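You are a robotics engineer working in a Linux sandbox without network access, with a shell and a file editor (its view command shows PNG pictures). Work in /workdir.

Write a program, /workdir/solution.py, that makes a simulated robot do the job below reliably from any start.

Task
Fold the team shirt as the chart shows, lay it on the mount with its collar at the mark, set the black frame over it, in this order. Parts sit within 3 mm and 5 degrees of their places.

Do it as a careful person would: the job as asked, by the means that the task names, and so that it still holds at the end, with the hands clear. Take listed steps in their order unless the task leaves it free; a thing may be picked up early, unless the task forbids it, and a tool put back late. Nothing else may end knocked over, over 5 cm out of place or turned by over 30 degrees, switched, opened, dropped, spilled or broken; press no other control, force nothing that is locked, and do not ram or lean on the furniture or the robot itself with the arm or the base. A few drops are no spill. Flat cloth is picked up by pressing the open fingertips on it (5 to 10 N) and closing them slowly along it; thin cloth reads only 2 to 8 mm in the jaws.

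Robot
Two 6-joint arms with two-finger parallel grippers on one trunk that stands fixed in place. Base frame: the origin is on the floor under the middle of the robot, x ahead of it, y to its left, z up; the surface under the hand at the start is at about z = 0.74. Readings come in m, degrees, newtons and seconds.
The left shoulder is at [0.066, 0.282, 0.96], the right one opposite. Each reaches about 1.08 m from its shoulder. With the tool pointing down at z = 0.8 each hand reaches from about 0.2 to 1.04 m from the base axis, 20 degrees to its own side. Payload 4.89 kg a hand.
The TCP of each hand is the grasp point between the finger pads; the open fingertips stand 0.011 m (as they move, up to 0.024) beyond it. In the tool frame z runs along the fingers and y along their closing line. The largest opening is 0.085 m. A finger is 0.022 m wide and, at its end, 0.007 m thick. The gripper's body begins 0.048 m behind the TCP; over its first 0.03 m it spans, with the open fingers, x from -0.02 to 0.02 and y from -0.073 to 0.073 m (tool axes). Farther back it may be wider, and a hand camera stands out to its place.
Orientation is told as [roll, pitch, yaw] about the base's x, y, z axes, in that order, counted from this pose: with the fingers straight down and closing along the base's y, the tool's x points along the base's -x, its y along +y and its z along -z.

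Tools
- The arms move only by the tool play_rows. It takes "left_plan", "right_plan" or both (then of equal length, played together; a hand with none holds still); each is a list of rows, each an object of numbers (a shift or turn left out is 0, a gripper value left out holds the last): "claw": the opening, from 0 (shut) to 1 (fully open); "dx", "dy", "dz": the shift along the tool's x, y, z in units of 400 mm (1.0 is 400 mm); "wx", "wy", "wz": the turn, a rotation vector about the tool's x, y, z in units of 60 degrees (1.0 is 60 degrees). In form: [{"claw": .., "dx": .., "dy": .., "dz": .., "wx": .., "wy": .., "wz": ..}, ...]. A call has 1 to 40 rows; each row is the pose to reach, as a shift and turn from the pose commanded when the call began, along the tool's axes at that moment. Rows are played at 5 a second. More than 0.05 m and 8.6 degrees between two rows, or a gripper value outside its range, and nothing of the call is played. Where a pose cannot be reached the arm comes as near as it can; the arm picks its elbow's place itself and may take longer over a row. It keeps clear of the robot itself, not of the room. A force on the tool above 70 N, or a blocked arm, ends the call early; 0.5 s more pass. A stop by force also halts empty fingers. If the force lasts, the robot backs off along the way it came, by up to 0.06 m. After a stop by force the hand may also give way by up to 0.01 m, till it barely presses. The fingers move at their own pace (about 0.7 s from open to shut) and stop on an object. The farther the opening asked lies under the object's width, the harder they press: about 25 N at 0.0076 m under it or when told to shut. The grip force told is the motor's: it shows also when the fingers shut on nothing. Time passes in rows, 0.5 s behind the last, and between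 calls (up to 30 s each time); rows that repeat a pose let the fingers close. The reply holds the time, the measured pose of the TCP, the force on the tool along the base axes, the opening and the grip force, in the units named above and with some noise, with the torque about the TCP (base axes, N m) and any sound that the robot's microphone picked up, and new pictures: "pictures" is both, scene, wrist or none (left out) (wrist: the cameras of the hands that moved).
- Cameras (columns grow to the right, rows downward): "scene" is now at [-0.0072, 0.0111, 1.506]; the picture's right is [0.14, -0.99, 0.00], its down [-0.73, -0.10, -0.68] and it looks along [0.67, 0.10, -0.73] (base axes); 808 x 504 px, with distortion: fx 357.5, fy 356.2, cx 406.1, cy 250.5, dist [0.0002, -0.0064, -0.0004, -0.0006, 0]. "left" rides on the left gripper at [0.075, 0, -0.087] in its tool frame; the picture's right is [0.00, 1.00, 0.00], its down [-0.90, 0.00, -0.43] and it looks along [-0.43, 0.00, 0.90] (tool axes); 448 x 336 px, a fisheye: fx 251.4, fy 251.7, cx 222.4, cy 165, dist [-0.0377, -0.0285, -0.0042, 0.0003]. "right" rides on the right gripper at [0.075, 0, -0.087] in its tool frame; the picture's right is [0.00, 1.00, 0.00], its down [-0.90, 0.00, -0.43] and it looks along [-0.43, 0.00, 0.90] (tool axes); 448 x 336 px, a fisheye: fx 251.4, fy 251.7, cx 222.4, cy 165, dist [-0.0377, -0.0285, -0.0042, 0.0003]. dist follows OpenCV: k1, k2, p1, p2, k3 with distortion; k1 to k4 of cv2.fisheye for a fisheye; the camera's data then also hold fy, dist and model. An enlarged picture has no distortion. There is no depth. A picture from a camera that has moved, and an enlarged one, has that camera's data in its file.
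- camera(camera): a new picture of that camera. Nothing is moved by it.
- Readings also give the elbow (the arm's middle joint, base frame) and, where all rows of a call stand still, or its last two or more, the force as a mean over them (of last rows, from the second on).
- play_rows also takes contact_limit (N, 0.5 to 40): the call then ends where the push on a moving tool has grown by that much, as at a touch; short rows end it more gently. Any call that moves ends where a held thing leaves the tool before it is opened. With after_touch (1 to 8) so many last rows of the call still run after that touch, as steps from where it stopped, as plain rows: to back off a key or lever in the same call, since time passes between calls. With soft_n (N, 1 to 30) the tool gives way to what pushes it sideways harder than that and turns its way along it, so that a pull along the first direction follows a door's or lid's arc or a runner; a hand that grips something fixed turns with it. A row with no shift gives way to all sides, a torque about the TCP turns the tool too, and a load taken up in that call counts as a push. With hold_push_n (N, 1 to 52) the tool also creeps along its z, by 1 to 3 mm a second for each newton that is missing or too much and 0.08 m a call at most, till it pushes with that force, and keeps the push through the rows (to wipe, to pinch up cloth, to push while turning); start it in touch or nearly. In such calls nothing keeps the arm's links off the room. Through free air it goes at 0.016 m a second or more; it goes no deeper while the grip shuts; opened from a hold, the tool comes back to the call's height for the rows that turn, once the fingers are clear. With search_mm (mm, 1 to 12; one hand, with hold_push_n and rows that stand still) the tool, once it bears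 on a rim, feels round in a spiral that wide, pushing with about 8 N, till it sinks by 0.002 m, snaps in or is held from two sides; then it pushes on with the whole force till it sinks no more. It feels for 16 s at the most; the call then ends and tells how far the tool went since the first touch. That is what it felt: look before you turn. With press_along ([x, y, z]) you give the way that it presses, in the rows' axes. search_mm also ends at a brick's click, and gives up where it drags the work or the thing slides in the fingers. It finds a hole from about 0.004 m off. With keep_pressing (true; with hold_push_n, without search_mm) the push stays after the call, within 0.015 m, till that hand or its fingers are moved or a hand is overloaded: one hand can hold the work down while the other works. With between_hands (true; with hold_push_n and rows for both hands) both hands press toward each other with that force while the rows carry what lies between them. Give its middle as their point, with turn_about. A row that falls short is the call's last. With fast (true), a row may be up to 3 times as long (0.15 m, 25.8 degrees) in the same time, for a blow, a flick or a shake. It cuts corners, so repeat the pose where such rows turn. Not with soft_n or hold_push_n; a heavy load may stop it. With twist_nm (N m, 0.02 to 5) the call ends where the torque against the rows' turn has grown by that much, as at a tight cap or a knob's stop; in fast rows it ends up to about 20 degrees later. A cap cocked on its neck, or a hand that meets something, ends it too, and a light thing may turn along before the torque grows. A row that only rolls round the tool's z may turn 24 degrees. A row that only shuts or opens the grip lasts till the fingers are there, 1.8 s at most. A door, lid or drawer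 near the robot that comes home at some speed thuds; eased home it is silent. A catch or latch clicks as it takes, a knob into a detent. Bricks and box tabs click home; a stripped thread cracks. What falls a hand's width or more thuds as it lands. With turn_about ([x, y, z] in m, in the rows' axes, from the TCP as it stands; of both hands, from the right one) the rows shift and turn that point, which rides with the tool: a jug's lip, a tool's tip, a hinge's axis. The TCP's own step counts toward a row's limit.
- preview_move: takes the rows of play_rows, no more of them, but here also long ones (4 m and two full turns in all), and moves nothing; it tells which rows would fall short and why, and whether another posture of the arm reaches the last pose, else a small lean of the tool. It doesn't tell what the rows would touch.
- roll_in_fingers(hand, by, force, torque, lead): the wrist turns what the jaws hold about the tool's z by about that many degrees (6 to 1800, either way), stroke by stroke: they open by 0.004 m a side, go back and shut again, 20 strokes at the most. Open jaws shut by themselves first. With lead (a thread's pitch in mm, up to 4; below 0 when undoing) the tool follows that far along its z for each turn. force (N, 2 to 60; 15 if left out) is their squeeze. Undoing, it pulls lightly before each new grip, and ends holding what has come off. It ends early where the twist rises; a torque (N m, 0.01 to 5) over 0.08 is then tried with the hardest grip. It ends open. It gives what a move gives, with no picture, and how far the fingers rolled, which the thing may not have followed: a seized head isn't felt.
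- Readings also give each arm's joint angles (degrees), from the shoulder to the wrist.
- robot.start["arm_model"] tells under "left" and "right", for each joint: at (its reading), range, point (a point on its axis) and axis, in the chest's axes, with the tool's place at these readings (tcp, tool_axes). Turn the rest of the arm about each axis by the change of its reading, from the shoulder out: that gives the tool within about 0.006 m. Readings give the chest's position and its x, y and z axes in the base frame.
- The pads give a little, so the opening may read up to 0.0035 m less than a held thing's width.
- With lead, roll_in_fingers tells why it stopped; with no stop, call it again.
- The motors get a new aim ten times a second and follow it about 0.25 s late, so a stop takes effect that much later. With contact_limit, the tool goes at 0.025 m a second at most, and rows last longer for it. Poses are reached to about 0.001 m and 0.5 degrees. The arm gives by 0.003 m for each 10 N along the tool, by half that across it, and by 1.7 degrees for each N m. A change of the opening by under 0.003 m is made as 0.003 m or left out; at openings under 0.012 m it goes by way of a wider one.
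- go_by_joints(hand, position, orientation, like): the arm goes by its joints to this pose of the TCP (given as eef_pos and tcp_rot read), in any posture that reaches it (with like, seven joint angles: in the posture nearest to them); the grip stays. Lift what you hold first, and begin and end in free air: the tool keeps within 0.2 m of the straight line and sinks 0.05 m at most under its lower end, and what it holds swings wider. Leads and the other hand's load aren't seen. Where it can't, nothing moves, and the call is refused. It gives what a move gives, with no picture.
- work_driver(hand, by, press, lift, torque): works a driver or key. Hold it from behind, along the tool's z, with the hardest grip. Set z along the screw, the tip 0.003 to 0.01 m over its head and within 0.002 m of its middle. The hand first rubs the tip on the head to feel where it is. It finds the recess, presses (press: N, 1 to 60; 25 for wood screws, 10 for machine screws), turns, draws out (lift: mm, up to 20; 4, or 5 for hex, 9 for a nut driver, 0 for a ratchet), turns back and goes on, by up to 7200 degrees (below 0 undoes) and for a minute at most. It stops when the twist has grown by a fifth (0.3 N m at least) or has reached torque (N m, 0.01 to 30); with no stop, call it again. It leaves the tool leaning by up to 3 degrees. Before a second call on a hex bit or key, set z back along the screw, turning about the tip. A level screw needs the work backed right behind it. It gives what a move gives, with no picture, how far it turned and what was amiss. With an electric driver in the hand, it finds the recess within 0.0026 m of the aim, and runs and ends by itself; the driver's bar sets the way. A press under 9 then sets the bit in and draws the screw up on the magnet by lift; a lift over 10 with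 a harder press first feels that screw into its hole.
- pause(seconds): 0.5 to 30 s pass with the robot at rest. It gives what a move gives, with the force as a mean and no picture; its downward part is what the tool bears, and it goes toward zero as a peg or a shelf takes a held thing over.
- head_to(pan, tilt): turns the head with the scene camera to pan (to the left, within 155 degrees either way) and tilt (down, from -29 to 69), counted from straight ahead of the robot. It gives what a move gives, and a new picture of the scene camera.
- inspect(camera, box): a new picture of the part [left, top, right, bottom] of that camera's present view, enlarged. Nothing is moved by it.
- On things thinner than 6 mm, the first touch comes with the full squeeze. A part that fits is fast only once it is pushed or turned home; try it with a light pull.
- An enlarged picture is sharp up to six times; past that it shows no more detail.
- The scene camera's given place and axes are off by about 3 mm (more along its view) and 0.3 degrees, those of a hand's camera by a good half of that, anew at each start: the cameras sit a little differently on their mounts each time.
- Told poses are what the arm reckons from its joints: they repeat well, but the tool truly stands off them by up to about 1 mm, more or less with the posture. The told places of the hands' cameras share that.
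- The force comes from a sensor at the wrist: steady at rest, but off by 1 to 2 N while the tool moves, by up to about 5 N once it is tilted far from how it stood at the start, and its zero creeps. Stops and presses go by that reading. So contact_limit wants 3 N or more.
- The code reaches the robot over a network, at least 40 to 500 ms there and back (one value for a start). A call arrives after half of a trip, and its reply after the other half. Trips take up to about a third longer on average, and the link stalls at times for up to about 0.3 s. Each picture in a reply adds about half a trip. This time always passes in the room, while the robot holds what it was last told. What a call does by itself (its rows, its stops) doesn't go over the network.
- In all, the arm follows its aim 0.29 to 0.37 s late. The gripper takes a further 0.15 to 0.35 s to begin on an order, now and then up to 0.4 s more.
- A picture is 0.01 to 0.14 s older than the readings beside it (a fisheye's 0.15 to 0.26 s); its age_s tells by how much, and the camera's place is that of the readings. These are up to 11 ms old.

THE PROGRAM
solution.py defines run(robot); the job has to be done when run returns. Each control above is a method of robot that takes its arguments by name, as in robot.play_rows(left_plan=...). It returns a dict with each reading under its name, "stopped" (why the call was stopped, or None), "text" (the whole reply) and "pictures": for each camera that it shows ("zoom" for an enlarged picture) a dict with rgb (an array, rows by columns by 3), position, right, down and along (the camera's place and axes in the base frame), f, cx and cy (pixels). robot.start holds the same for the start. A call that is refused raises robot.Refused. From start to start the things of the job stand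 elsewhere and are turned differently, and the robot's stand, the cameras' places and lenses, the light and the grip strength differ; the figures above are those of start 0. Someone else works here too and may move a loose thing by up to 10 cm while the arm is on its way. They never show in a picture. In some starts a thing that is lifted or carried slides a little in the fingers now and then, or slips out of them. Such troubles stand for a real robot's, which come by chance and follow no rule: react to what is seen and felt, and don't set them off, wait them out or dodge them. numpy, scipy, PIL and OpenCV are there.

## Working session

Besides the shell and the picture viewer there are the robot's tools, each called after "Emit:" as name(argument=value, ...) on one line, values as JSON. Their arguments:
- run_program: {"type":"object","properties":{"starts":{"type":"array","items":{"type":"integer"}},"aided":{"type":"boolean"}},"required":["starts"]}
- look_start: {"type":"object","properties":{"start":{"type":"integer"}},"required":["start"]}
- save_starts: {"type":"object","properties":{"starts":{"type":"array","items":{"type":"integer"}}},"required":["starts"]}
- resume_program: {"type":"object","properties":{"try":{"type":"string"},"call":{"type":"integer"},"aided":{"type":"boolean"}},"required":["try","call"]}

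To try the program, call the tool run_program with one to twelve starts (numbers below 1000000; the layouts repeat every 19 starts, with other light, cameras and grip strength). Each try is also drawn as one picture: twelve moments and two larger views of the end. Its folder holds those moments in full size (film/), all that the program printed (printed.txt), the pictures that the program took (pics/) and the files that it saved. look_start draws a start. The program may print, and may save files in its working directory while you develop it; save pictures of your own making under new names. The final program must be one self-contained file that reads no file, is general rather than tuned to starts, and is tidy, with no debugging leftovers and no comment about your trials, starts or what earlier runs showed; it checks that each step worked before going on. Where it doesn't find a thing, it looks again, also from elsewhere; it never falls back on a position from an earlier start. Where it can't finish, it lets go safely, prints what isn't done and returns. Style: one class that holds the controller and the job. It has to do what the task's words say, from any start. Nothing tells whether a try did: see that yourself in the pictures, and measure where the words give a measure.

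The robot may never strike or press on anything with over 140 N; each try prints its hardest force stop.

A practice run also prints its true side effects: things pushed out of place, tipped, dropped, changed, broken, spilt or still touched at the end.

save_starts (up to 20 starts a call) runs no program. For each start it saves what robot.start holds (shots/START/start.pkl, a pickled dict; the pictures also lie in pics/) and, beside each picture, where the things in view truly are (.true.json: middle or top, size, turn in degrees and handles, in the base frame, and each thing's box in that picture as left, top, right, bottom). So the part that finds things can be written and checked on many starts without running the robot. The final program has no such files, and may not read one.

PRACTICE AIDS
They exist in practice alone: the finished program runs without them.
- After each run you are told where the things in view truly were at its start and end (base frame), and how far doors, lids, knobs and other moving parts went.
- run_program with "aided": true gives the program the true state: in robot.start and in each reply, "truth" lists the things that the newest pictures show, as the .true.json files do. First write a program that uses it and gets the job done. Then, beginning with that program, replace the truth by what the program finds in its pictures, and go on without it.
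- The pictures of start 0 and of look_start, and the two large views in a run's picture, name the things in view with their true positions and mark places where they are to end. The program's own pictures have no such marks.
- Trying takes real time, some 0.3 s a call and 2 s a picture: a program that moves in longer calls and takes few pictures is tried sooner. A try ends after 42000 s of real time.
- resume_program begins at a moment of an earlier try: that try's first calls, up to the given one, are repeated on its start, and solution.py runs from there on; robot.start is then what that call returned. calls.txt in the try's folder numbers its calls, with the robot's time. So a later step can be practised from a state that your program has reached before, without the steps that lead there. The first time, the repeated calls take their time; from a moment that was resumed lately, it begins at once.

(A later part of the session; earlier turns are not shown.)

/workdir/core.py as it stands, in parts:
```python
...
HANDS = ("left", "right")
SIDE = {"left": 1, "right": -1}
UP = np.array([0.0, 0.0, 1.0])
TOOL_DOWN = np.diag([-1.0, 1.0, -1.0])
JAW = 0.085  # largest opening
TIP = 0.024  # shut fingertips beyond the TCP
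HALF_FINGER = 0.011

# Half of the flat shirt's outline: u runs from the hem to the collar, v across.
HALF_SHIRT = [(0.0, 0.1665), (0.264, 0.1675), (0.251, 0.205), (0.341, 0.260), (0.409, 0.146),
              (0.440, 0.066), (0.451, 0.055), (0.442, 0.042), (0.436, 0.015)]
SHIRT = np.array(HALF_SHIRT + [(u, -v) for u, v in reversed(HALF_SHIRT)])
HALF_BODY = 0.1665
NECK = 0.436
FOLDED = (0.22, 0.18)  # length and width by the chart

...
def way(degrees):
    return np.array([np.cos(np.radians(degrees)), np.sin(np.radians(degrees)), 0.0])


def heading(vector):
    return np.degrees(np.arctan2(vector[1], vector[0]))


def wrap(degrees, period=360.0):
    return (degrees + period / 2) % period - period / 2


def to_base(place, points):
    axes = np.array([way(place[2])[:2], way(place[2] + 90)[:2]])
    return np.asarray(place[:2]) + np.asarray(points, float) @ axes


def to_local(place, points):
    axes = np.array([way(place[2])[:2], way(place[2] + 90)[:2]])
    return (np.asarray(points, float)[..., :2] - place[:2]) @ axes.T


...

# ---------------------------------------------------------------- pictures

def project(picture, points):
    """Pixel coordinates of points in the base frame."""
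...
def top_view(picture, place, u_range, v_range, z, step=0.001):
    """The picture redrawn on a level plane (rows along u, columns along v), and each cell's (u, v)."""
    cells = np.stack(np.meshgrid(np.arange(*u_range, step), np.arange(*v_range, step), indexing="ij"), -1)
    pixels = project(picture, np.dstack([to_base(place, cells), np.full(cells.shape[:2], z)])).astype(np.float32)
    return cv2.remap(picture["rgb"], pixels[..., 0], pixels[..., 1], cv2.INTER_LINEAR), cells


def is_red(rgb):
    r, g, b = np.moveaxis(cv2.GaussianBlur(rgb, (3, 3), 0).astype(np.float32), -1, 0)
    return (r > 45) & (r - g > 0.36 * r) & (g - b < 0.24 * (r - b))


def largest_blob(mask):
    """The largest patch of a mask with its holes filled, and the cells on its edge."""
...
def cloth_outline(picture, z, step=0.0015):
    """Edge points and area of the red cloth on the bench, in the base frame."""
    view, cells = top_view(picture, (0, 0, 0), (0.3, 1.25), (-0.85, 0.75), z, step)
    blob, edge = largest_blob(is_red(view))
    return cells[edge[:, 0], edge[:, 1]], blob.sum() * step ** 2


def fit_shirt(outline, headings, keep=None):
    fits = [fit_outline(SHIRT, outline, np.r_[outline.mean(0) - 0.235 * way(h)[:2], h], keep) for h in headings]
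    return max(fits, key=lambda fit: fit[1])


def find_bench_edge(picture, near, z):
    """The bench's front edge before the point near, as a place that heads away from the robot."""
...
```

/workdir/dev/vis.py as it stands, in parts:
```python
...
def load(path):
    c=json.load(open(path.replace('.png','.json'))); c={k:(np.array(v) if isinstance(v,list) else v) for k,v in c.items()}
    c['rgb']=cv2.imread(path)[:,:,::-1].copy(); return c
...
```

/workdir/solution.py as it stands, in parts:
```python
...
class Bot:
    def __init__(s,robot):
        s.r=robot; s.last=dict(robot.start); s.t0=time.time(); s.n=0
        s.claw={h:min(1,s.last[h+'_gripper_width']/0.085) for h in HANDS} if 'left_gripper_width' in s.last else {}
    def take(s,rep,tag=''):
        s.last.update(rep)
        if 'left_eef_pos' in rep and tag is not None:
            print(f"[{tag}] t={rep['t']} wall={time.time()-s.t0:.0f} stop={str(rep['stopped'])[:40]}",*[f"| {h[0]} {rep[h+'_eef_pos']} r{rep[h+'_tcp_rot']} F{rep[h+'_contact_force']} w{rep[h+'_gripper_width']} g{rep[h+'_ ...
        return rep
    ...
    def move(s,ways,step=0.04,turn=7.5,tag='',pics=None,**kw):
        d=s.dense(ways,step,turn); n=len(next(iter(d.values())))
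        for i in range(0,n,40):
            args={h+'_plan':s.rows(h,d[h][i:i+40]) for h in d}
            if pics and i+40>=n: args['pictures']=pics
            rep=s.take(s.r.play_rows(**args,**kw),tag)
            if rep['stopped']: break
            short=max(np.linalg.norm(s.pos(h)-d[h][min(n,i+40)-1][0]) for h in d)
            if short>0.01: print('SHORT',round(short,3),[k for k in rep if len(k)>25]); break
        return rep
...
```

View /tmp/m.png

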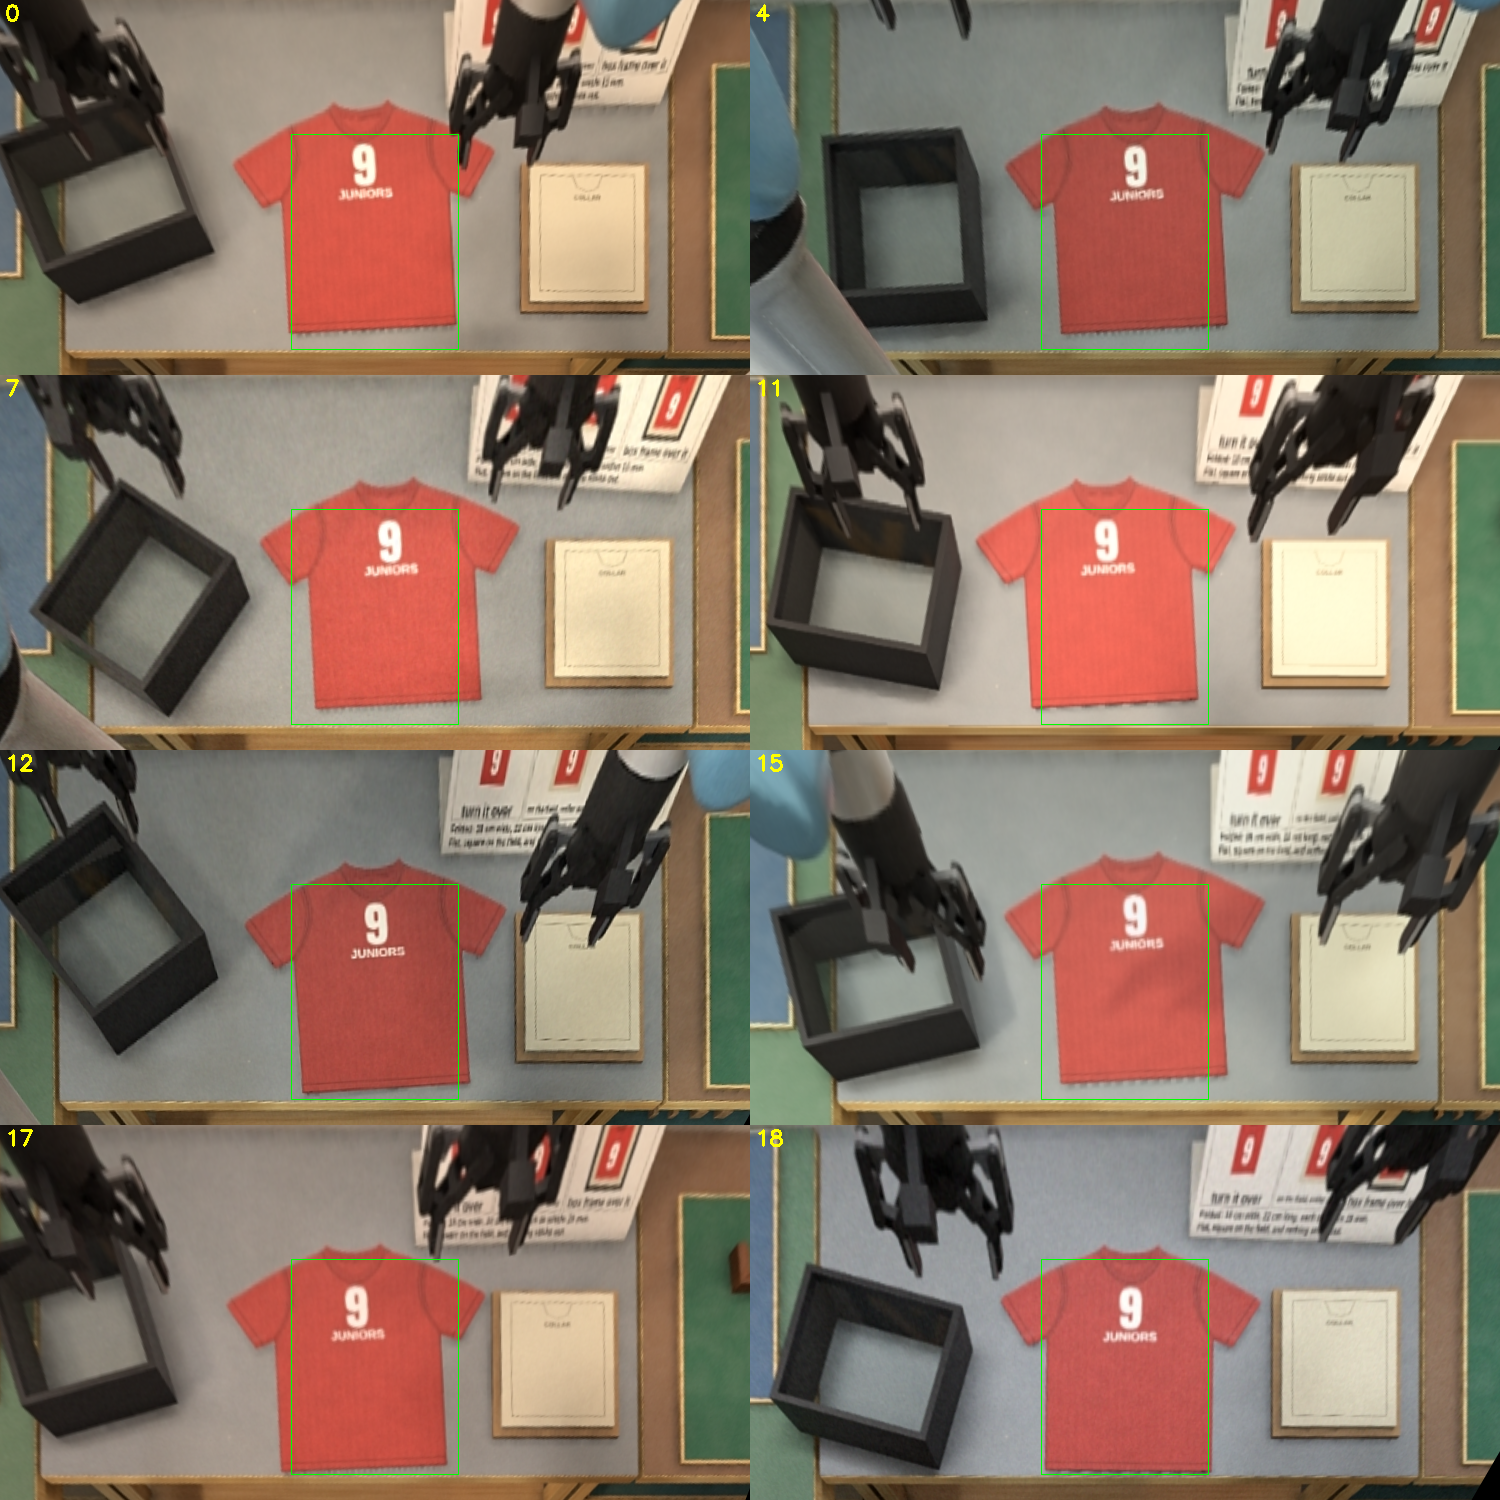

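```bash
cd /workdir && cat >> core.py <<'E'


def seen_outline(picture, near, z, radius=0.06):
    """Points on the cloth's edge round a spot, as a hand camera shows them past its fingers."""
    place = (near[0], near[1], 0)
    view, cells = top_view(picture, place, (-radius, radius), (-radius, radius), z)
    points = to_base(place, cells)
    pixels = project(picture, np.dstack([points, np.full(cells.shape[:2], z)]))
    clear = np.all((pixels > 4) & (pixels < (picture["rgb"].shape[1] - 4, FINGER_ROW)), -1)
    clear = cv2.erode(np.pad(clear[1:-1, 1:-1], 1).astype(np.uint8), np.ones((5, 5), np.uint8)) > 0
    edge = largest_blob(is_red(view))[1]
    edge = edge[clear[edge[:, 0], edge[:, 1]]]
    return points[edge[:, 0], edge[:, 1]]


def edge_spot(outline, near, outward, corner):
    """The point of an edge to pinch, close to near; outward heads off the cloth.

    corner is None for the edge straight ahead, 0 for its outermost peak, or the signed distance
    to keep from the corner that lies to the left (+) or right (-) of that heading.
    """
    place = (near[0], near[1], outward)
    local = to_local(place, outline)
    local = local[np.hypot(*local.T) < 0.04]
    if len(local) < 12:
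        return None
    ahead, across = local.T
    if corner is None:
        shift = 0.0
    elif corner == 0:
        shift = across[ahead > ahead.max() - 0.004].mean()
    else:
        sign = np.sign(corner)
        shift = sign * (sign * across[ahead > ahead.max() - 0.025]).max() - corner
    band = np.abs(across - shift) < 0.005
    return to_base(place, (np.percentile(ahead[band], 80), shift)) if band.any() else None


# ---------------------------------------------------------------- arm geometry
# A pose is (x, y, z, roll, pitch, yaw) of the TCP.

def axes_of(pose):
    return Rotation.from_euler("xyz", pose[3:], degrees=True).as_matrix() @ TOOL_DOWN


def pose_at(point, angles):
    """The pose that puts the lowest edge of the shut fingertips at a point."""
    axes = axes_of(np.r_[point, angles])
    return np.r_[point - axes @ (-HALF_FINGER * np.clip(4 * axes[2, 0], -1, 1), 0, TIP), angles]


def shifted(pose, shift):
    return pose + np.r_[shift, 0, 0, 0]


def arm_base(hand):
    return np.array([0.06, 0.42 * SIDE[hand], 0.96])


def unwound(hand, pose):
    """The pose with its yaw counted so that the wrist gets there within its range."""
    straight = heading(pose[:3] - arm_base(hand))
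    return np.r_[pose[:5], straight + wrap(pose[5] - straight)]


def stretch(hand, pose):
    """Distance from the shoulder to the end of the forearm at a pose."""
    along = axes_of(pose)[:, 2]
    wrist = pose[:3] - 0.242 * along - arm_base(hand)
    swing = heading(wrist) + SIDE[hand] * np.degrees(np.arcsin(min(1, 0.134 / np.hypot(*wrist[:2]))))
    link = np.cross(along, way(swing + 90))
    end = wrist - 0.1 * link / np.linalg.norm(link)
    return np.hypot(end @ way(swing), end[2])


def least_lean(hand, points, yaws, rolls=(0,), pitches=range(-28, 53, 4)):
    """Roll and pitch nearest to upright with which a hand reaches all the points, or None."""
    for lean in sorted(((r, p) for r in rolls for p in pitches), key=lambda lean: np.hypot(*lean)):
        if all(stretch(hand, pose_at(point, (*lean, yaw))) < FULL_STRETCH
               for point, yaw in zip(points, np.broadcast_to(yaws, len(points)))):
            return lean
    return None


def arch(start, end, height, count=8):
    """Points along a flat arch from start to end, without the start."""
    angles = np.linspace(0, np.pi, count + 1)[1:, None]
    return start + (end - start) * (1 - np.cos(angles)) / 2 + UP * height * np.sin(angles)


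class ShirtFramer:
    """The controller of both arms, and the job."""

    def __init__(self, robot):
        self.robot = robot
        self.now = dict(robot.start)
        self.table = 0.74
        self.scene = None
        self.bench = None

    # ------------------------------------------------------------ moving

    def call(self, control, **arguments):
        reply = getattr(self.robot, control)(**arguments)
        self.now.update(reply)
        return reply

    def pose(self, hand):
        return unwound(hand, np.r_[self.now[hand + "_eef_pos"], self.now[hand + "_tcp_rot"]])

    def width(self, hand):
        return self.now[hand + "_gripper_width"]

    def row(self, hand, pose, opening):
        here = self.pose(hand)
        back = axes_of(here).T
        turn = Rotation.from_matrix(back @ axes_of(pose)).as_rotvec(degrees=True)
        row = dict(zip(("dx", "dy", "dz", "wx", "wy", "wz"), np.r_[back @ (pose - here)[:3] / 0.4, turn / 60].tolist()))
        return row if opening is None else dict(row, claw=float(opening / JAW))

    def move(self, paths, opening=None, step=0.045, pictures="none", **options):
        """Takes hands through their lists of poses, in step. Tells whether they got to the end."""
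        corners = np.array([[self.pose(hand)] + [unwound(hand, pose) for pose in path] for hand, path in paths.items()])
        poses = []
        for start, end in zip(corners.swapaxes(0, 1)[:-1], corners.swapaxes(0, 1)[1:]):
            count = np.ceil(max(np.linalg.norm((end - start)[:, :3], axis=1).max() / step,
                                np.linalg.norm((end - start)[:, 3:], axis=1).max() / 7.0, 1))
            poses += [start + (end - start) * (i + 1) / count for i in range(int(count))]
        for first in range(0, len(poses), 40):
            part = poses[first:first + 40]
            plans = {hand + "_plan": [self.row(hand, pose[i], opening) for pose in part] for i, hand in enumerate(paths)}
            reply = self.call("play_rows", **plans, **options, pictures=pictures if first + 40 >= len(poses) else "none")
            if reply["stopped"] or any(np.linalg.norm((self.pose(hand) - part[-1][i])[:3]) > 0.008
                                       for i, hand in enumerate(paths)):
                return False
        return True

    def travel(self, goals, opening=None, **options):
        """Goes up clear of the things on the bench, across, and down to the goals."""
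        paths = {}
        for hand, goal in goals.items():
            here = self.pose(hand)
            clear = self.table + (0.15 if np.linalg.norm((goal - here)[:2]) > 0.03 else 0.0)
            paths[hand] = [shifted(pose, UP * max(0, clear - pose[2])) for pose in (here, goal)] + [goal]
        if not self.move(paths, opening, **options):
            raise RuntimeError("an arm did not get to its place")

    def grip(self, hands, openings, **options):
        plans = {hand + "_plan": [{"claw": float(opening / JAW)} for opening in openings] for hand in hands}
        return self.call("play_rows", **plans, **options)

    def park(self, hands=HANDS):
        self.travel({hand: np.array([0.45, 0.42 * SIDE[hand], self.table + 0.31, 0, 0, 0]) for hand in hands})

    def point(self, place, u, v, height=0.0):
        return np.r_[to_base(place, (u, v)), self.table + height]

    def upright(self, hand, points, outwards, camera):
        """Tool angles at each point for closing along the outward headings, as upright as the reach allows.

        The hand camera goes to the side that heading names, unless the lean needs it on the other.
        """
        first = camera + 180 + wrap(outwards[0] + 90 - camera, 180)
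        for yaws in (first + outwards - outwards[0], first + 180 + outwards - outwards[0]):
            lean = least_lean(hand, points, yaws)
            if lean:
                return [(*lean, yaw) for yaw in yaws]
        raise RuntimeError("the cloth lies out of reach")

    # ------------------------------------------------------------ looking

    def zoom(self, points):
        pixels = project(self.scene, points)
        low = np.maximum(pixels.min(0), 0)
        high = np.minimum(pixels.max(0), np.array(self.scene["rgb"].shape[1::-1]) - 1)
        return self.call("inspect", camera="scene", box=[int(x) for x in np.r_[low, high]])["pictures"]["zoom"]

    def look_at_cloth(self, height=0.003):
        """The outline of the shirt, seen from the head with both arms out of the way."""
        self.park()
        for pan in (0, 20, -20):
            self.scene = self.call("head_to", pan=pan, tilt=45)["pictures"]["scene"]
            outline, area = cloth_outline(self.scene, self.table + height)
            if area > 0.02:
                low, high = outline.min(0) - 0.05, outline.max(0) + 0.05
                picture = self.zoom([(x, y, self.table) for x in (low[0], high[0]) for y in (low[1], high[1])])
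                return cloth_outline(picture, self.table + height)[0]
        raise RuntimeError("the shirt is not to be seen")

    # ------------------------------------------------------------ handling cloth

    def pinch(self, grips, height=0.002):
        """Pinches cloth edges. grips: hand -> (spot, outward, corner, angles). Gives the spots as taken."""
        self.travel({hand: pose_at(np.r_[spot, self.table + 0.06], angles)
                     for hand, (spot, _, _, angles) in grips.items()}, PINCH_OPENING)
        pictures = self.grip(grips, [PINCH_OPENING], pictures="wrist")["pictures"]
        spots, paths = {}, {}
        for hand, (spot, outward, corner, angles) in grips.items():
            spots[hand] = edge_spot(seen_outline(pictures[hand], spot, self.table + height), spot, outward, corner)
            if spots[hand] is None or np.linalg.norm(spots[hand] - spot) > 0.025:
                return None
            middle = np.r_[spots[hand], self.table + height] - PINCH_INSET * way(outward)
            paths[hand] = [pose_at(middle + UP * lift, angles) for lift in (0.03, 0.008)]
        self.move(paths)
        down = {hand: axes_of(self.pose(hand)).T @ -UP for hand in grips}
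        mean = np.mean(list(down.values()), 0)
        alike = all(np.linalg.norm(direction - mean) < 0.08 for direction in down.values())
        for hands in [list(grips)] if alike else [[hand] for hand in grips]:
            self.grip(hands, [PINCH_OPENING] * 5 + [0], hold_push_n=7,
                      press_along=np.mean([down[hand] for hand in hands], 0).tolist())
        if self.holds(grips):
            return spots
        self.let_go({hand: 0.0 * UP for hand in grips})
        return None

    def holds(self, hands):
        return all(self.width(hand) > 0.0008 for hand in hands)

    def let_go(self, sweeps):
        """Opens the fingers, and strokes the pinched ends flat on the way out."""
        self.grip(sweeps, [PINCH_OPENING])
        self.move({hand: [shifted(self.pose(hand), sweep), shifted(self.pose(hand), sweep + 0.04 * UP)]
                   for hand, sweep in sweeps.items()}, step=0.02)

    # ------------------------------------------------------------ the job

    def turn_face_down(self):
        """Lifts the shirt by its hem and draws it back over the bench's edge, collar last."""
        shirt, _ = fit_shirt(self.look_at_cloth(), range(0, 360, 45))
        self.bench = find_bench_edge(self.scene, to_base(shirt, (0.22, 0)), self.table)
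        middle = to_local(self.bench, to_base(shirt, (0.22, 0)))[1]
        middle = np.clip(-self.bench[1], middle - 0.04, middle + 0.03)
        self.bench[:2] = to_base(self.bench, (0, middle))
        slant = FLIP_SLANT
        grips = {}
        for hand, side in SIDE.items():
            outward = shirt[2] + 180 - side * slant
            margin = 0.0 if slant else 0.013
            grips[hand] = (to_base(shirt, (0, side * (HALF_BODY - margin))), outward, -side * margin,
                           (0, 0, shirt[2] - side * (90 + slant)))
        spots = self.pinch(grips)
        if spots is None:
            raise RuntimeError("no hold on the hem")
        half = np.linalg.norm(spots["left"] - spots["right"]) / 2 - PINCH_INSET * np.sin(np.radians(slant)) + 0.002
        course = [(-0.10, 0.42, 0), (-0.08, 0.16, 0), (0.08, 0.06, 1), (0.25, 0.045, 1), (0.41, 0.03, 1), (0.425, 0.012, 1)]
        paths = {}
        for hand, side in SIDE.items():
            paths[hand] = [shifted(self.pose(hand), 0.04 * UP)]
            for u, height, over in course:
                point = self.point(self.bench, u, side * half, height)
                yaw = self.bench[2] - side * (90 - over * slant)
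                rolls = side * np.arange(12 if u > 0.4 else 0, 49, 4)
                paths[hand].append(pose_at(point, (*least_lean(hand, [point], yaw, rolls, range(-16, 17, 8)), yaw)))
        self.move(paths)
        self.let_go({hand: 0.015 * way(self.bench[2] + side * slant) for hand, side in SIDE.items()})

    def fold_over(self, spots, crease, cameras, height, rise, landing):
        """Folds the cloth over a crease, a place that heads toward the part to lift.

        spots: hand -> (spot, outward, corner). cameras: hand -> heading that its camera should take.
        """
        def course(spot, outward):
            u, v = to_local(crease, spot)
            inset = PINCH_INSET * way(outward - crease[2])
            start = self.point(crease, u - inset[0], v - inset[1], height)
            end = self.point(crease, inset[0] - u + BEND * height / 0.002, v - inset[1], landing)
            points = np.vstack([start, arch(start, end, rise * u)])
            return points, outward - 2 * wrap(outward - crease[2]) * np.linspace(0, 1, len(points))

        angles = {hand: self.upright(hand, *course(spot, outward), cameras[hand])
                  for hand, (spot, outward, _) in spots.items()}
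        taken = self.pinch({hand: (*spots[hand], angles[hand][0]) for hand in spots}, height)
        if taken is None:
            raise RuntimeError("no hold on the cloth")
        self.move({hand: [pose_at(*at) for at in zip(course(taken[hand], spots[hand][1])[0], angles[hand])][1:]
                   for hand in spots})
        self.let_go({hand: -0.02 * way(crease[2]) for hand in spots})

    def fold_side(self, hand, outline, crease):
        """Folds one side and its sleeve in: that side's hand takes the hem, the other one the shoulder."""
        side, other = SIDE[hand], HANDS[1 - HANDS.index(hand)]
        local = to_local(crease, outline)
        out, along = local[:, 0], -side * local[:, 1]
        hem = outline[np.argmax(out + along)]
        shoulder = outline[np.argmax(out - 0.4 * along)]
        spots = {hand: (edge_spot(outline, hem, crease[2], -side * 0.013), crease[2], -side * 0.013),
                 other: (shoulder, crease[2] + side * 15, 0)}
        self.fold_over(spots, crease, {hand: self.bench[2] + 180, other: self.bench[2] + 180}, 0.002, 0.6, 0.014)

    def fold_sides(self):
        outline = self.look_at_cloth()
        shirt, _ = fit_shirt(outline, [self.bench[2] + 180], lambda p: (p[:, 0] < 0.22) | (np.abs(p[:, 1]) < 0.14))
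        for hand, side in SIDE.items():
            crease = np.r_[to_base(shirt, (0.22, -side * FOLDED[1] / 2)), shirt[2] - side * 90]
            self.fold_side(hand, outline, crease)
            outline = self.look_at_cloth()
        return outline, shirt

    def fold_hem(self, outline, shirt):
        local = to_local(shirt, outline)
        crease = np.r_[to_base(shirt, (0.222, 0)), shirt[2] + 180]
        spots = {}
        for hand, side in SIDE.items():
            corner = outline[np.argmax(-local[:, 0] - side * local[:, 1])]
            outward = crease[2] + side * HEM_SLANT
            margin = 0.0 if HEM_SLANT else side * 0.015
            spots[hand] = (edge_spot(outline, corner, outward, margin), outward, margin)
        self.fold_over(spots, crease, {hand: crease[2] + side * 90 for hand, side in SIDE.items()}, 0.004, 0.5, 0.022)
        return self.look_at_cloth()
E
python3 - <<'E'
s=open('/workdir/core.py').read()
s=s.replace("""HALF_FINGER = 0.011
""","""HALF_FINGER = 0.011
FULL_STRETCH = 0.80  # the most that is asked of upper arm and forearm together
FINGER_ROW = 196  # a hand camera's picture is free of the fingers above this row
PINCH_OPENING = 0.028
PINCH_INSET = 0.011  # from the cloth's edge to the middle of the jaws
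BEND = 0.005  # cloth that a crease takes up
FLIP_SLANT = 0
HEM_SLANT = 40
""")
open('/workdir/core.py','w').write(s)
E
cat > dev/hooks.py <<'E'


import os, time, traceback, pickle
START = int(os.getcwd().split('start')[-1].split('_')[0]); VAR = START // 19
def print(*a):
    with open('log.txt', 'a') as f: f.write(' '.join(str(x) for x in a) + '\n')
np.set_printoptions(precision=4, suppress=True, linewidth=200)
T0 = time.time()
_call = ShirtFramer.call
def call(self, control, **kw):
    import sys
    names = []; f = sys._getframe(1)
    while f and len(names) < 4:
        if f.f_code.co_name not in ('call', 'move', '<dictcomp>'): names.append(f.f_code.co_name)
        f = f.f_back
    r = _call(self, control, **kw); self.calls = getattr(self, 'calls', 0) + 1
    line = f"#{self.calls} {control} {'<'.join(names[:3])} t={r.get('t')} wall={time.time()-T0:.0f}"
    if r.get('stopped'): line += ' STOP ' + str(r['stopped'])[:150]
    odd = [k + ':' + str(r[k])[:80] for k in r if k not in self.robot.start and k not in ('truth',)]
    if odd: line += ' ODD ' + str(odd)[:300]
    if control in ('play_rows', 'pause', 'go_by_joints'):
        for h in HANDS:
            if h + '_plan' in kw or control != 'play_rows':
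                line += f" | {h[0]} {r[h+'_eef_pos']} r{r[h+'_tcp_rot']} F{r[h+'_contact_force']} w{r[h+'_gripper_width']} g{r[h+'_grasp_force']}"
    print(line.replace(', ', ','))
    if control == 'inspect':
        for t in r.get('truth', []):
            if 'team' in t['name']: print('   TRUTH', {k: v for k, v in t.items() if k not in ('box', 'name')})
    return r
ShirtFramer.call = call
_run = globals().get('run')
def run(robot):
    try: dev(robot)
    except Exception: print(traceback.format_exc())
E
cat > dev/x1.py <<'E'
def dev(robot):
    global FLIP_SLANT, HEM_SLANT
    FLIP_SLANT = 45 if VAR % 2 else 0
    HEM_SLANT = 0 if VAR == 2 else 40
    j = ShirtFramer(robot)
    j.turn_face_down()
    j.fold_hem(*j.fold_sides())
E
cat > mk <<'E'
#!/bin/sh
cd /workdir; cat core.py dev/hooks.py dev/$1.py > solution.py; python3 -m py_compile solution.py
E
chmod +x mk; ./mk x1
python3 - <<'E'
import sys; sys.path.insert(0,'/workdir')
from core import *
for nm,b in {'L0':(.463,0,-2.8),'L11':(.564,-.167,-5.6),'L12':(.567,0,2.7),'L15':(.565,.09,6.5),'L13':(.425,-.07,2)}.items():
    P=lambda u,v,z:np.r_[to_base(b,(u,v)),.74+z]
    print(nm,'flip',[least_lean(h,[P(.425,s*.155,.012)],b[2]-s*90,s*np.arange(12,49,4),range(-16,17,8)) for h,s in SIDE.items()],
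      'side',[[least_lean(h,[P(.42,s*.155,.0),P(.42,s*.025,.014),P(.42,s*.09,.05)],b[2]+y) for y in (0,180)] for h,s in SIDE.items()],
      'near',[least_lean(h,[P(.06,-s*.21,.0)],b[2]) for h,s in SIDE.items()],
      'hem40',[[least_lean(h,[P(.425,s*.08,.0)],b[2]-s*50+y) for y in (0,180)] for h,s in SIDE.items()],
      'hem0',[[least_lean(h,[P(.425,s*.08,.0)],b[2]-s*90+y) for y in (0,180)] for h,s in SIDE.items()])
E
```

```text
L0 flip [(np.int64(12), 0), (np.int64(-12), 0)] side [[(0, -8), (0, 8)], [(0, 0), (0, 0)]] near [(0, 0), (0, 0)] hem40 [[(0, 0), (0, 0)], [(0, 0), (0, 0)]] hem0 [[(0, 0), (0, 0)], [(0, 0), (0, 0)]]
L11 flip [(np.int64(40), -16), (np.int64(-12), 0)] side [[None, None], [(0, -12), (0, 12)]] near [(0, -28), (0, 0)] hem40 [[None, None], [(0, -8), (0, 8)]] hem0 [[None, None], [(0, -28), (0, 28)]]
L12 flip [(np.int64(12), 0), (np.int64(-16), -8)] side [[(0, -28), (0, 28)], [None, (0, 32)]] near [(0, 0), (0, 0)] hem40 [[(0, -24), (0, 24)], [None, (0, 32)]] hem0 [[None, None], [None, None]]
L15 flip [(np.int64(12), 0), (np.int64(-32), 0)] side [[(0, -16), (0, 16)], [None, None]] near [(0, 0), (0, 0)] hem40 [[(0, -12), (0, 12)], [None, None]] hem0 [[(0, -28), (0, 28)], [None, None]]
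L13 flip [(np.int64(12), 0), (np.int64(-12), 0)] side [[(0, 0), (0, 0)], [(0, 0), (0, 0)]] near [(0, 0), (0, 0)] hem40 [[(0, 0), (0, 0)], [(0, 0), (0, 0)]] hem0 [[(0, 0), (0, 0)], [(0, 0), (0, 0)]]
```

```bash
cd /workdir && python3 - <<'E'
s=open('core.py').read()
s=s.replace("FULL_STRETCH = 0.80 ","FULL_STRETCH = 0.808 ")
a=s.index("    def fold_side(self"); b=s.index("    def fold_sides(self")
s=s[:a]+'''    def fold_side(self, side, outline, crease):
        """Folds one side and its sleeve in: one hand takes the hem, the other one the shoulder."""
        local = to_local(crease, outline)
        out, along = local[:, 0], -side * local[:, 1]
        hem = outline[np.argmax(out + along)]
        shoulder = outline[np.argmax(out - 0.4 * along)]
        far, near = HANDS if crease[1] + 0.2 * way(self.bench[2])[1] > -0.02 * side else HANDS[::-1]
        spots = {far: (edge_spot(outline, hem, crease[2], -side * 0.013), crease[2], -side * 0.013),
                 near: (shoulder, crease[2] + side * 15, 0)}
        self.fold_over(spots, crease, dict.fromkeys(HANDS, self.bench[2] + 180), 0.002, 0.6, 0.014)

'''+s[b:]
s=s.replace("self.fold_side(hand, outline, crease)","self.fold_side(side, outline, crease)").replace("""        for hand, side in SIDE.items():
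            crease = np.r_[to_base(shirt, (0.22, -side""","""        for side in (1, -1):
            crease = np.r_[to_base(shirt, (0.22, -side""")
s=s.replace("middle = np.clip(-self.bench[1], middle - 0.04, middle + 0.03)","middle = np.clip(-to_base(self.bench, (0.42, 0))[1], middle - 0.05, middle + 0.05)")
open('core.py','w').write(s)
E
cat > dev/fake.py <<'E'
"""dry run: kinematic fake robot that shows the start picture; catches plain bugs"""
import sys,pickle,os,numpy as np
sys.path.insert(0,'/workdir')
from scipy.spatial.transform import Rotation as Rot
class Fake:
    class Refused(Exception): pass
    def __init__(s,i):
        s.start=pickle.load(open(f'/workdir/shots/{i}/start.pkl','rb')); s.st=dict(s.start); s.st['t']=0
    def head_to(s,**k): return dict(s.st,pictures={'scene':s.start['pictures']['scene']})
    def inspect(s,**k): return dict(s.st,pictures={'zoom':s.start['pictures']['scene']})
    def pause(s,**k): return dict(s.st,pictures={})
    def play_rows(s,**k):
        D=np.diag([-1.,1,-1]); n=0
        for h in ('left','right'):
            if h+'_plan' not in k: continue
            rows=k[h+'_plan']; n=len(rows); assert 1<=n<=40
            R=Rot.from_euler('xyz',s.st[h+'_tcp_rot'],degrees=True).as_matrix()@D; p=np.array(s.st[h+'_eef_pos']); pd=np.zeros(3); pw=Rot.identity()
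            for r in rows:
                assert all(type(v) is float for v in r.values()),r
                d=np.array([r.get(x,0) for x in('dx','dy','dz')])*.4; w=Rot.from_rotvec(np.array([r.get(x,0) for x in('wx','wy','wz')])*60,degrees=True)
                assert np.linalg.norm(d-pd)<=.05 and np.degrees((pw.inv()*w).magnitude())<=8.6,(d,pd,np.degrees((pw.inv()*w).magnitude())); pd,pw=d,w
                if 'claw' in r: assert 0<=r['claw']<=1; s.st[h+'_gripper_width']=max(.002,r['claw']*.085)
            s.st[h+'_eef_pos']=np.round(p+R@d,4).tolist(); s.st[h+'_tcp_rot']=np.round(Rot.from_matrix(R@w.as_matrix()@D).as_euler('xyz',degrees=True),1).tolist()
        s.st['t']=round(s.st['t']+n*.2+.5,1)
        return dict(s.st,pictures=s.start['pictures'])
if __name__=='__main__':
    i=int(sys.argv[1]); d=f'/tmp/f_start{i}'; os.makedirs(d,exist_ok=True); os.chdir(d)
    if os.path.exists('log.txt'): os.remove('log.txt')
    import solution as S
    es=S.edge_spot
    S.seen_outline=lambda p,near,z,**k: None
    S.edge_spot=lambda o,near,*a: np.array(near) if o is None else es(o,near,*a)
    S.run(Fake(i%19)); print(open('log.txt').read())
E
./mk x1; python3 dev/fake.py 19 | cut -c1-230 | grep -v park
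```

```text
#2 head_to look_at_cloth<turn_face_down<dev t=2.3 wall=0
#3 inspect zoom<look_at_cloth<turn_face_down t=2.3 wall=0
#4 play_rows travel<pinch<turn_face_down t=7.4 wall=0 | l [0.5017,0.1804,0.824] r[0.0,0.0,-134.8] F[0.0,0.0,0.0] w0.028 g0.0 | r [0.5027,-0.1526,0.824] r[0.0,0.0,135.2] F[0.0,0.0,0.0] w0.028 g0.0
#5 play_rows grip<pinch<turn_face_down t=8.1 wall=0 | l [0.5017,0.1804,0.824] r[0.0,0.0,-134.8] F[0.0,0.0,0.0] w0.028 g0.0 | r [0.5027,-0.1526,0.824] r[0.0,0.0,135.2] F[0.0,0.0,0.0] w0.028 g0.0
#6 play_rows pinch<turn_face_down<dev t=9.0 wall=0 | l [0.5095,0.1726,0.774] r[0.0,0.0,-134.8] F[0.0,0.0,0.0] w0.028 g0.0 | r [0.5104,-0.1448,0.774] r[0.0,0.0,135.2] F[0.0,0.0,0.0] w0.028 g0.0
#7 play_rows grip<pinch<turn_face_down t=10.7 wall=0 | l [0.5095,0.1726,0.774] r[0.0,0.0,-134.8] F[0.0,0.0,0.0] w0.002 g0.0 | r [0.5104,-0.1448,0.774] r[0.0,0.0,135.2] F[0.0,0.0,0.0] w0.002 g0.0
#8 play_rows turn_face_down<dev<run t=17.6 wall=0 | l [0.8921,0.1569,0.7755] r[12.0,0.0,-47.8] F[0.0,0.0,0.0] w0.002 g0.0 | r [0.8766,-0.1571,0.7755] r[-12.0,0.0,42.2] F[0.0,0.0,0.0] w0.002 g0.0
#9 play_rows grip<let_go<turn_face_down t=18.3 wall=0 | l [0.8921,0.1569,0.7755] r[12.0,0.0,-47.8] F[0.0,0.0,0.0] w0.028 g0.0 | r [0.8766,-0.1571,0.7755] r[-12.0,0.0,42.2] F[0.0,0.0,0.0] w0.028 g0.0
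#10 play_rows let_go<turn_face_down<dev t=19.6 wall=0 | l [0.9032,0.167,0.8155] r[12.0,0.0,-47.8] F[0.0,0.0,0.0] w0.028 g0.0 | r [0.8867,-0.1682,0.8155] r[-12.0,0.0,42.2] F[0.0,0.0,0.0] w0.028 g0.0
#12 head_to look_at_cloth<fold_sides<dev t=23.3 wall=0
#13 inspect zoom<look_at_cloth<fold_sides t=23.3 wall=1
#14 play_rows travel<pinch<fold_over t=30.0 wall=1 | l [0.8558,0.2635,0.824] r[0.0,0.0,-10.0] F[0.0,0.0,0.0] w0.028 g0.0 | r [0.8234,0.2709,0.8234] r[0.0,52.0,-175.0] F[0.0,0.0,0.0] w0.028 g0.0
#15 play_rows grip<pinch<fold_over t=30.7 wall=1 | l [0.8558,0.2635,0.824] r[0.0,0.0,-10.0] F[0.0,0.0,0.0] w0.028 g0.0 | r [0.8234,0.2709,0.8234] r[0.0,52.0,-175.0] F[0.0,0.0,0.0] w0.028 g0.0
#16 play_rows pinch<fold_over<fold_side t=31.6 wall=1 | l [0.8539,0.2527,0.774] r[0.0,0.0,-10.0] F[0.0,0.0,0.0] w0.028 g0.0 | r [0.8244,0.26,0.7734] r[-0.0,52.0,-175.0] F[0.0,0.0,0.0] w0.028 g0.0
#17 play_rows grip<pinch<fold_over t=33.3 wall=1 | l [0.8539,0.2527,0.774] r[0.0,0.0,-10.0] F[0.0,0.0,0.0] w0.002 g0.0
#18 play_rows grip<pinch<fold_over t=35.0 wall=1 | r [0.8244,0.26,0.7734] r[0.0,52.0,-175.0] F[0.0,0.0,0.0] w0.002 g0.0
#19 play_rows fold_over<fold_side<fold_sides t=38.3 wall=1 | l [0.7974,-0.0689,0.778] r[0.0,0.0,-10.0] F[0.0,0.0,0.0] w0.002 g0.0 | r [0.7672,-0.0657,0.7774] r[0.0,52.0,155.0] F[0.0,0.0,0.0] w0.002 g0.0
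#20 play_rows grip<let_go<fold_over t=39.0 wall=1 | l [0.7974,-0.0689,0.778] r[0.0,0.0,-10.0] F[0.0,0.0,0.0] w0.028 g0.0 | r [0.7672,-0.0657,0.7774] r[0.0,52.0,155.0] F[0.0,0.0,0.0] w0.028 g0.0
#21 play_rows let_go<fold_over<fold_side t=40.5 wall=1 | l [0.7939,-0.0886,0.818] r[0.0,0.0,-10.0] F[0.0,0.0,0.0] w0.028 g0.0 | r [0.7637,-0.0854,0.8174] r[0.0,52.0,155.0] F[0.0,0.0,0.0] w0.028 g0.0
#23 head_to look_at_cloth<fold_sides<dev t=46.4 wall=1
#24 inspect zoom<look_at_cloth<fold_sides t=46.4 wall=1
#25 play_rows travel<pinch<fold_over t=50.3 wall=1 | l [0.504,-0.151,0.824] r[0.0,0.0,-25.0] F[0.0,0.0,0.0] w0.028 g0.0 | r [0.8485,-0.2437,0.8254] r[0.0,-12.0,-10.0] F[0.0,0.0,0.0] w0.028 g0.0
#26 play_rows grip<pinch<fold_over t=51.0 wall=1 | l [0.504,-0.151,0.824] r[0.0,0.0,-25.0] F[0.0,0.0,0.0] w0.028 g0.0 | r [0.8485,-0.2437,0.8254] r[-0.0,-12.0,-10.0] F[0.0,0.0,0.0] w0.028 g0.0
#27 play_rows pinch<fold_over<fold_side t=51.9 wall=1 | l [0.5086,-0.141,0.774] r[0.0,0.0,-25.0] F[0.0,0.0,0.0] w0.028 g0.0 | r [0.8504,-0.2328,0.7754] r[0.0,-12.0,-10.0] F[0.0,0.0,0.0] w0.028 g0.0
#28 play_rows grip<pinch<fold_over t=53.6 wall=1 | r [0.8504,-0.2328,0.7754] r[-0.0,-12.0,-10.0] F[0.0,0.0,0.0] w0.002 g0.0
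#29 play_rows grip<pinch<fold_over t=55.3 wall=1 | l [0.5086,-0.141,0.774] r[0.0,0.0,-25.0] F[0.0,0.0,0.0] w0.002 g0.0
#30 play_rows fold_over<fold_side<fold_sides t=58.2 wall=1 | l [0.543,0.0544,0.778] r[0.0,0.0,5.0] F[0.0,0.0,0.0] w0.002 g0.0 | r [0.8955,0.0243,0.7794] r[-0.0,-12.0,-10.0] F[0.0,0.0,0.0] w0.002 g0.0
#31 play_rows grip<let_go<fold_over t=58.9 wall=1 | l [0.543,0.0544,0.778] r[0.0,0.0,5.0] F[0.0,0.0,0.0] w0.028 g0.0 | r [0.8955,0.0243,0.7794] r[-0.0,-12.0,-10.0] F[0.0,0.0,0.0] w0.028 g0.0
#32 play_rows let_go<fold_over<fold_side t=60.4 wall=1 | l [0.5465,0.0741,0.818] r[0.0,0.0,5.0] F[0.0,0.0,0.0] w0.028 g0.0 | r [0.899,0.044,0.8194] r[0.0,-12.0,-10.0] F[0.0,0.0,0.0] w0.028 g0.0
#34 head_to look_at_cloth<fold_sides<dev t=64.5 wall=1
#35 inspect zoom<look_at_cloth<fold_sides t=64.5 wall=1
#36 play_rows travel<pinch<fold_over t=67.8 wall=1 | l [0.8607,0.2519,0.824] r[0.0,0.0,-60.0] F[0.0,0.0,0.0] w0.028 g0.0 | r [0.8514,-0.2388,0.824] r[0.0,0.0,40.0] F[0.0,0.0,0.0] w0.028 g0.0
#37 play_rows grip<pinch<fold_over t=68.5 wall=1 | l [0.8607,0.2519,0.824] r[0.0,0.0,-60.0] F[0.0,0.0,0.0] w0.028 g0.0 | r [0.8514,-0.2388,0.824] r[0.0,0.0,40.0] F[0.0,0.0,0.0] w0.028 g0.0
#38 play_rows pinch<fold_over<fold_hem t=69.4 wall=1 | l [0.8512,0.2464,0.776] r[0.0,0.0,-60.0] F[0.0,0.0,0.0] w0.028 g0.0 | r [0.8443,-0.2304,0.776] r[0.0,0.0,40.0] F[0.0,0.0,0.0] w0.028 g0.0
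#39 play_rows grip<pinch<fold_over t=71.1 wall=1 | l [0.8512,0.2464,0.776] r[0.0,0.0,-60.0] F[0.0,0.0,0.0] w0.002 g0.0 | r [0.8443,-0.2304,0.776] r[0.0,0.0,40.0] F[0.0,0.0,0.0] w0.002 g0.0
#40 play_rows fold_over<fold_hem<dev t=74.8 wall=1 | l [0.6729,0.2777,0.786] r[0.0,0.0,-140.0] F[0.0,0.0,0.0] w0.002 g0.0 | r [0.5169,-0.1729,0.786] r[0.0,0.0,120.0] F[0.0,0.0,0.0] w0.002 g0.0
#41 play_rows grip<let_go<fold_over t=75.5 wall=1 | l [0.6729,0.2777,0.786] r[0.0,0.0,-140.0] F[0.0,0.0,0.0] w0.028 g0.0 | r [0.5169,-0.1729,0.786] r[0.0,0.0,120.0] F[0.0,0.0,0.0] w0.028 g0.0
#42 play_rows let_go<fold_over<fold_hem t=76.8 wall=1 | l [0.6532,0.2812,0.826] r[0.0,0.0,-140.0] F[0.0,0.0,0.0] w0.028 g0.0 | r [0.4972,-0.1694,0.826] r[0.0,0.0,120.0] F[0.0,0.0,0.0] w0.028 g0.0
#44 head_to look_at_cloth<fold_hem<dev t=81.9 wall=1
#45 inspect zoom<look_at_cloth<fold_hem t=81.9 wall=1
```

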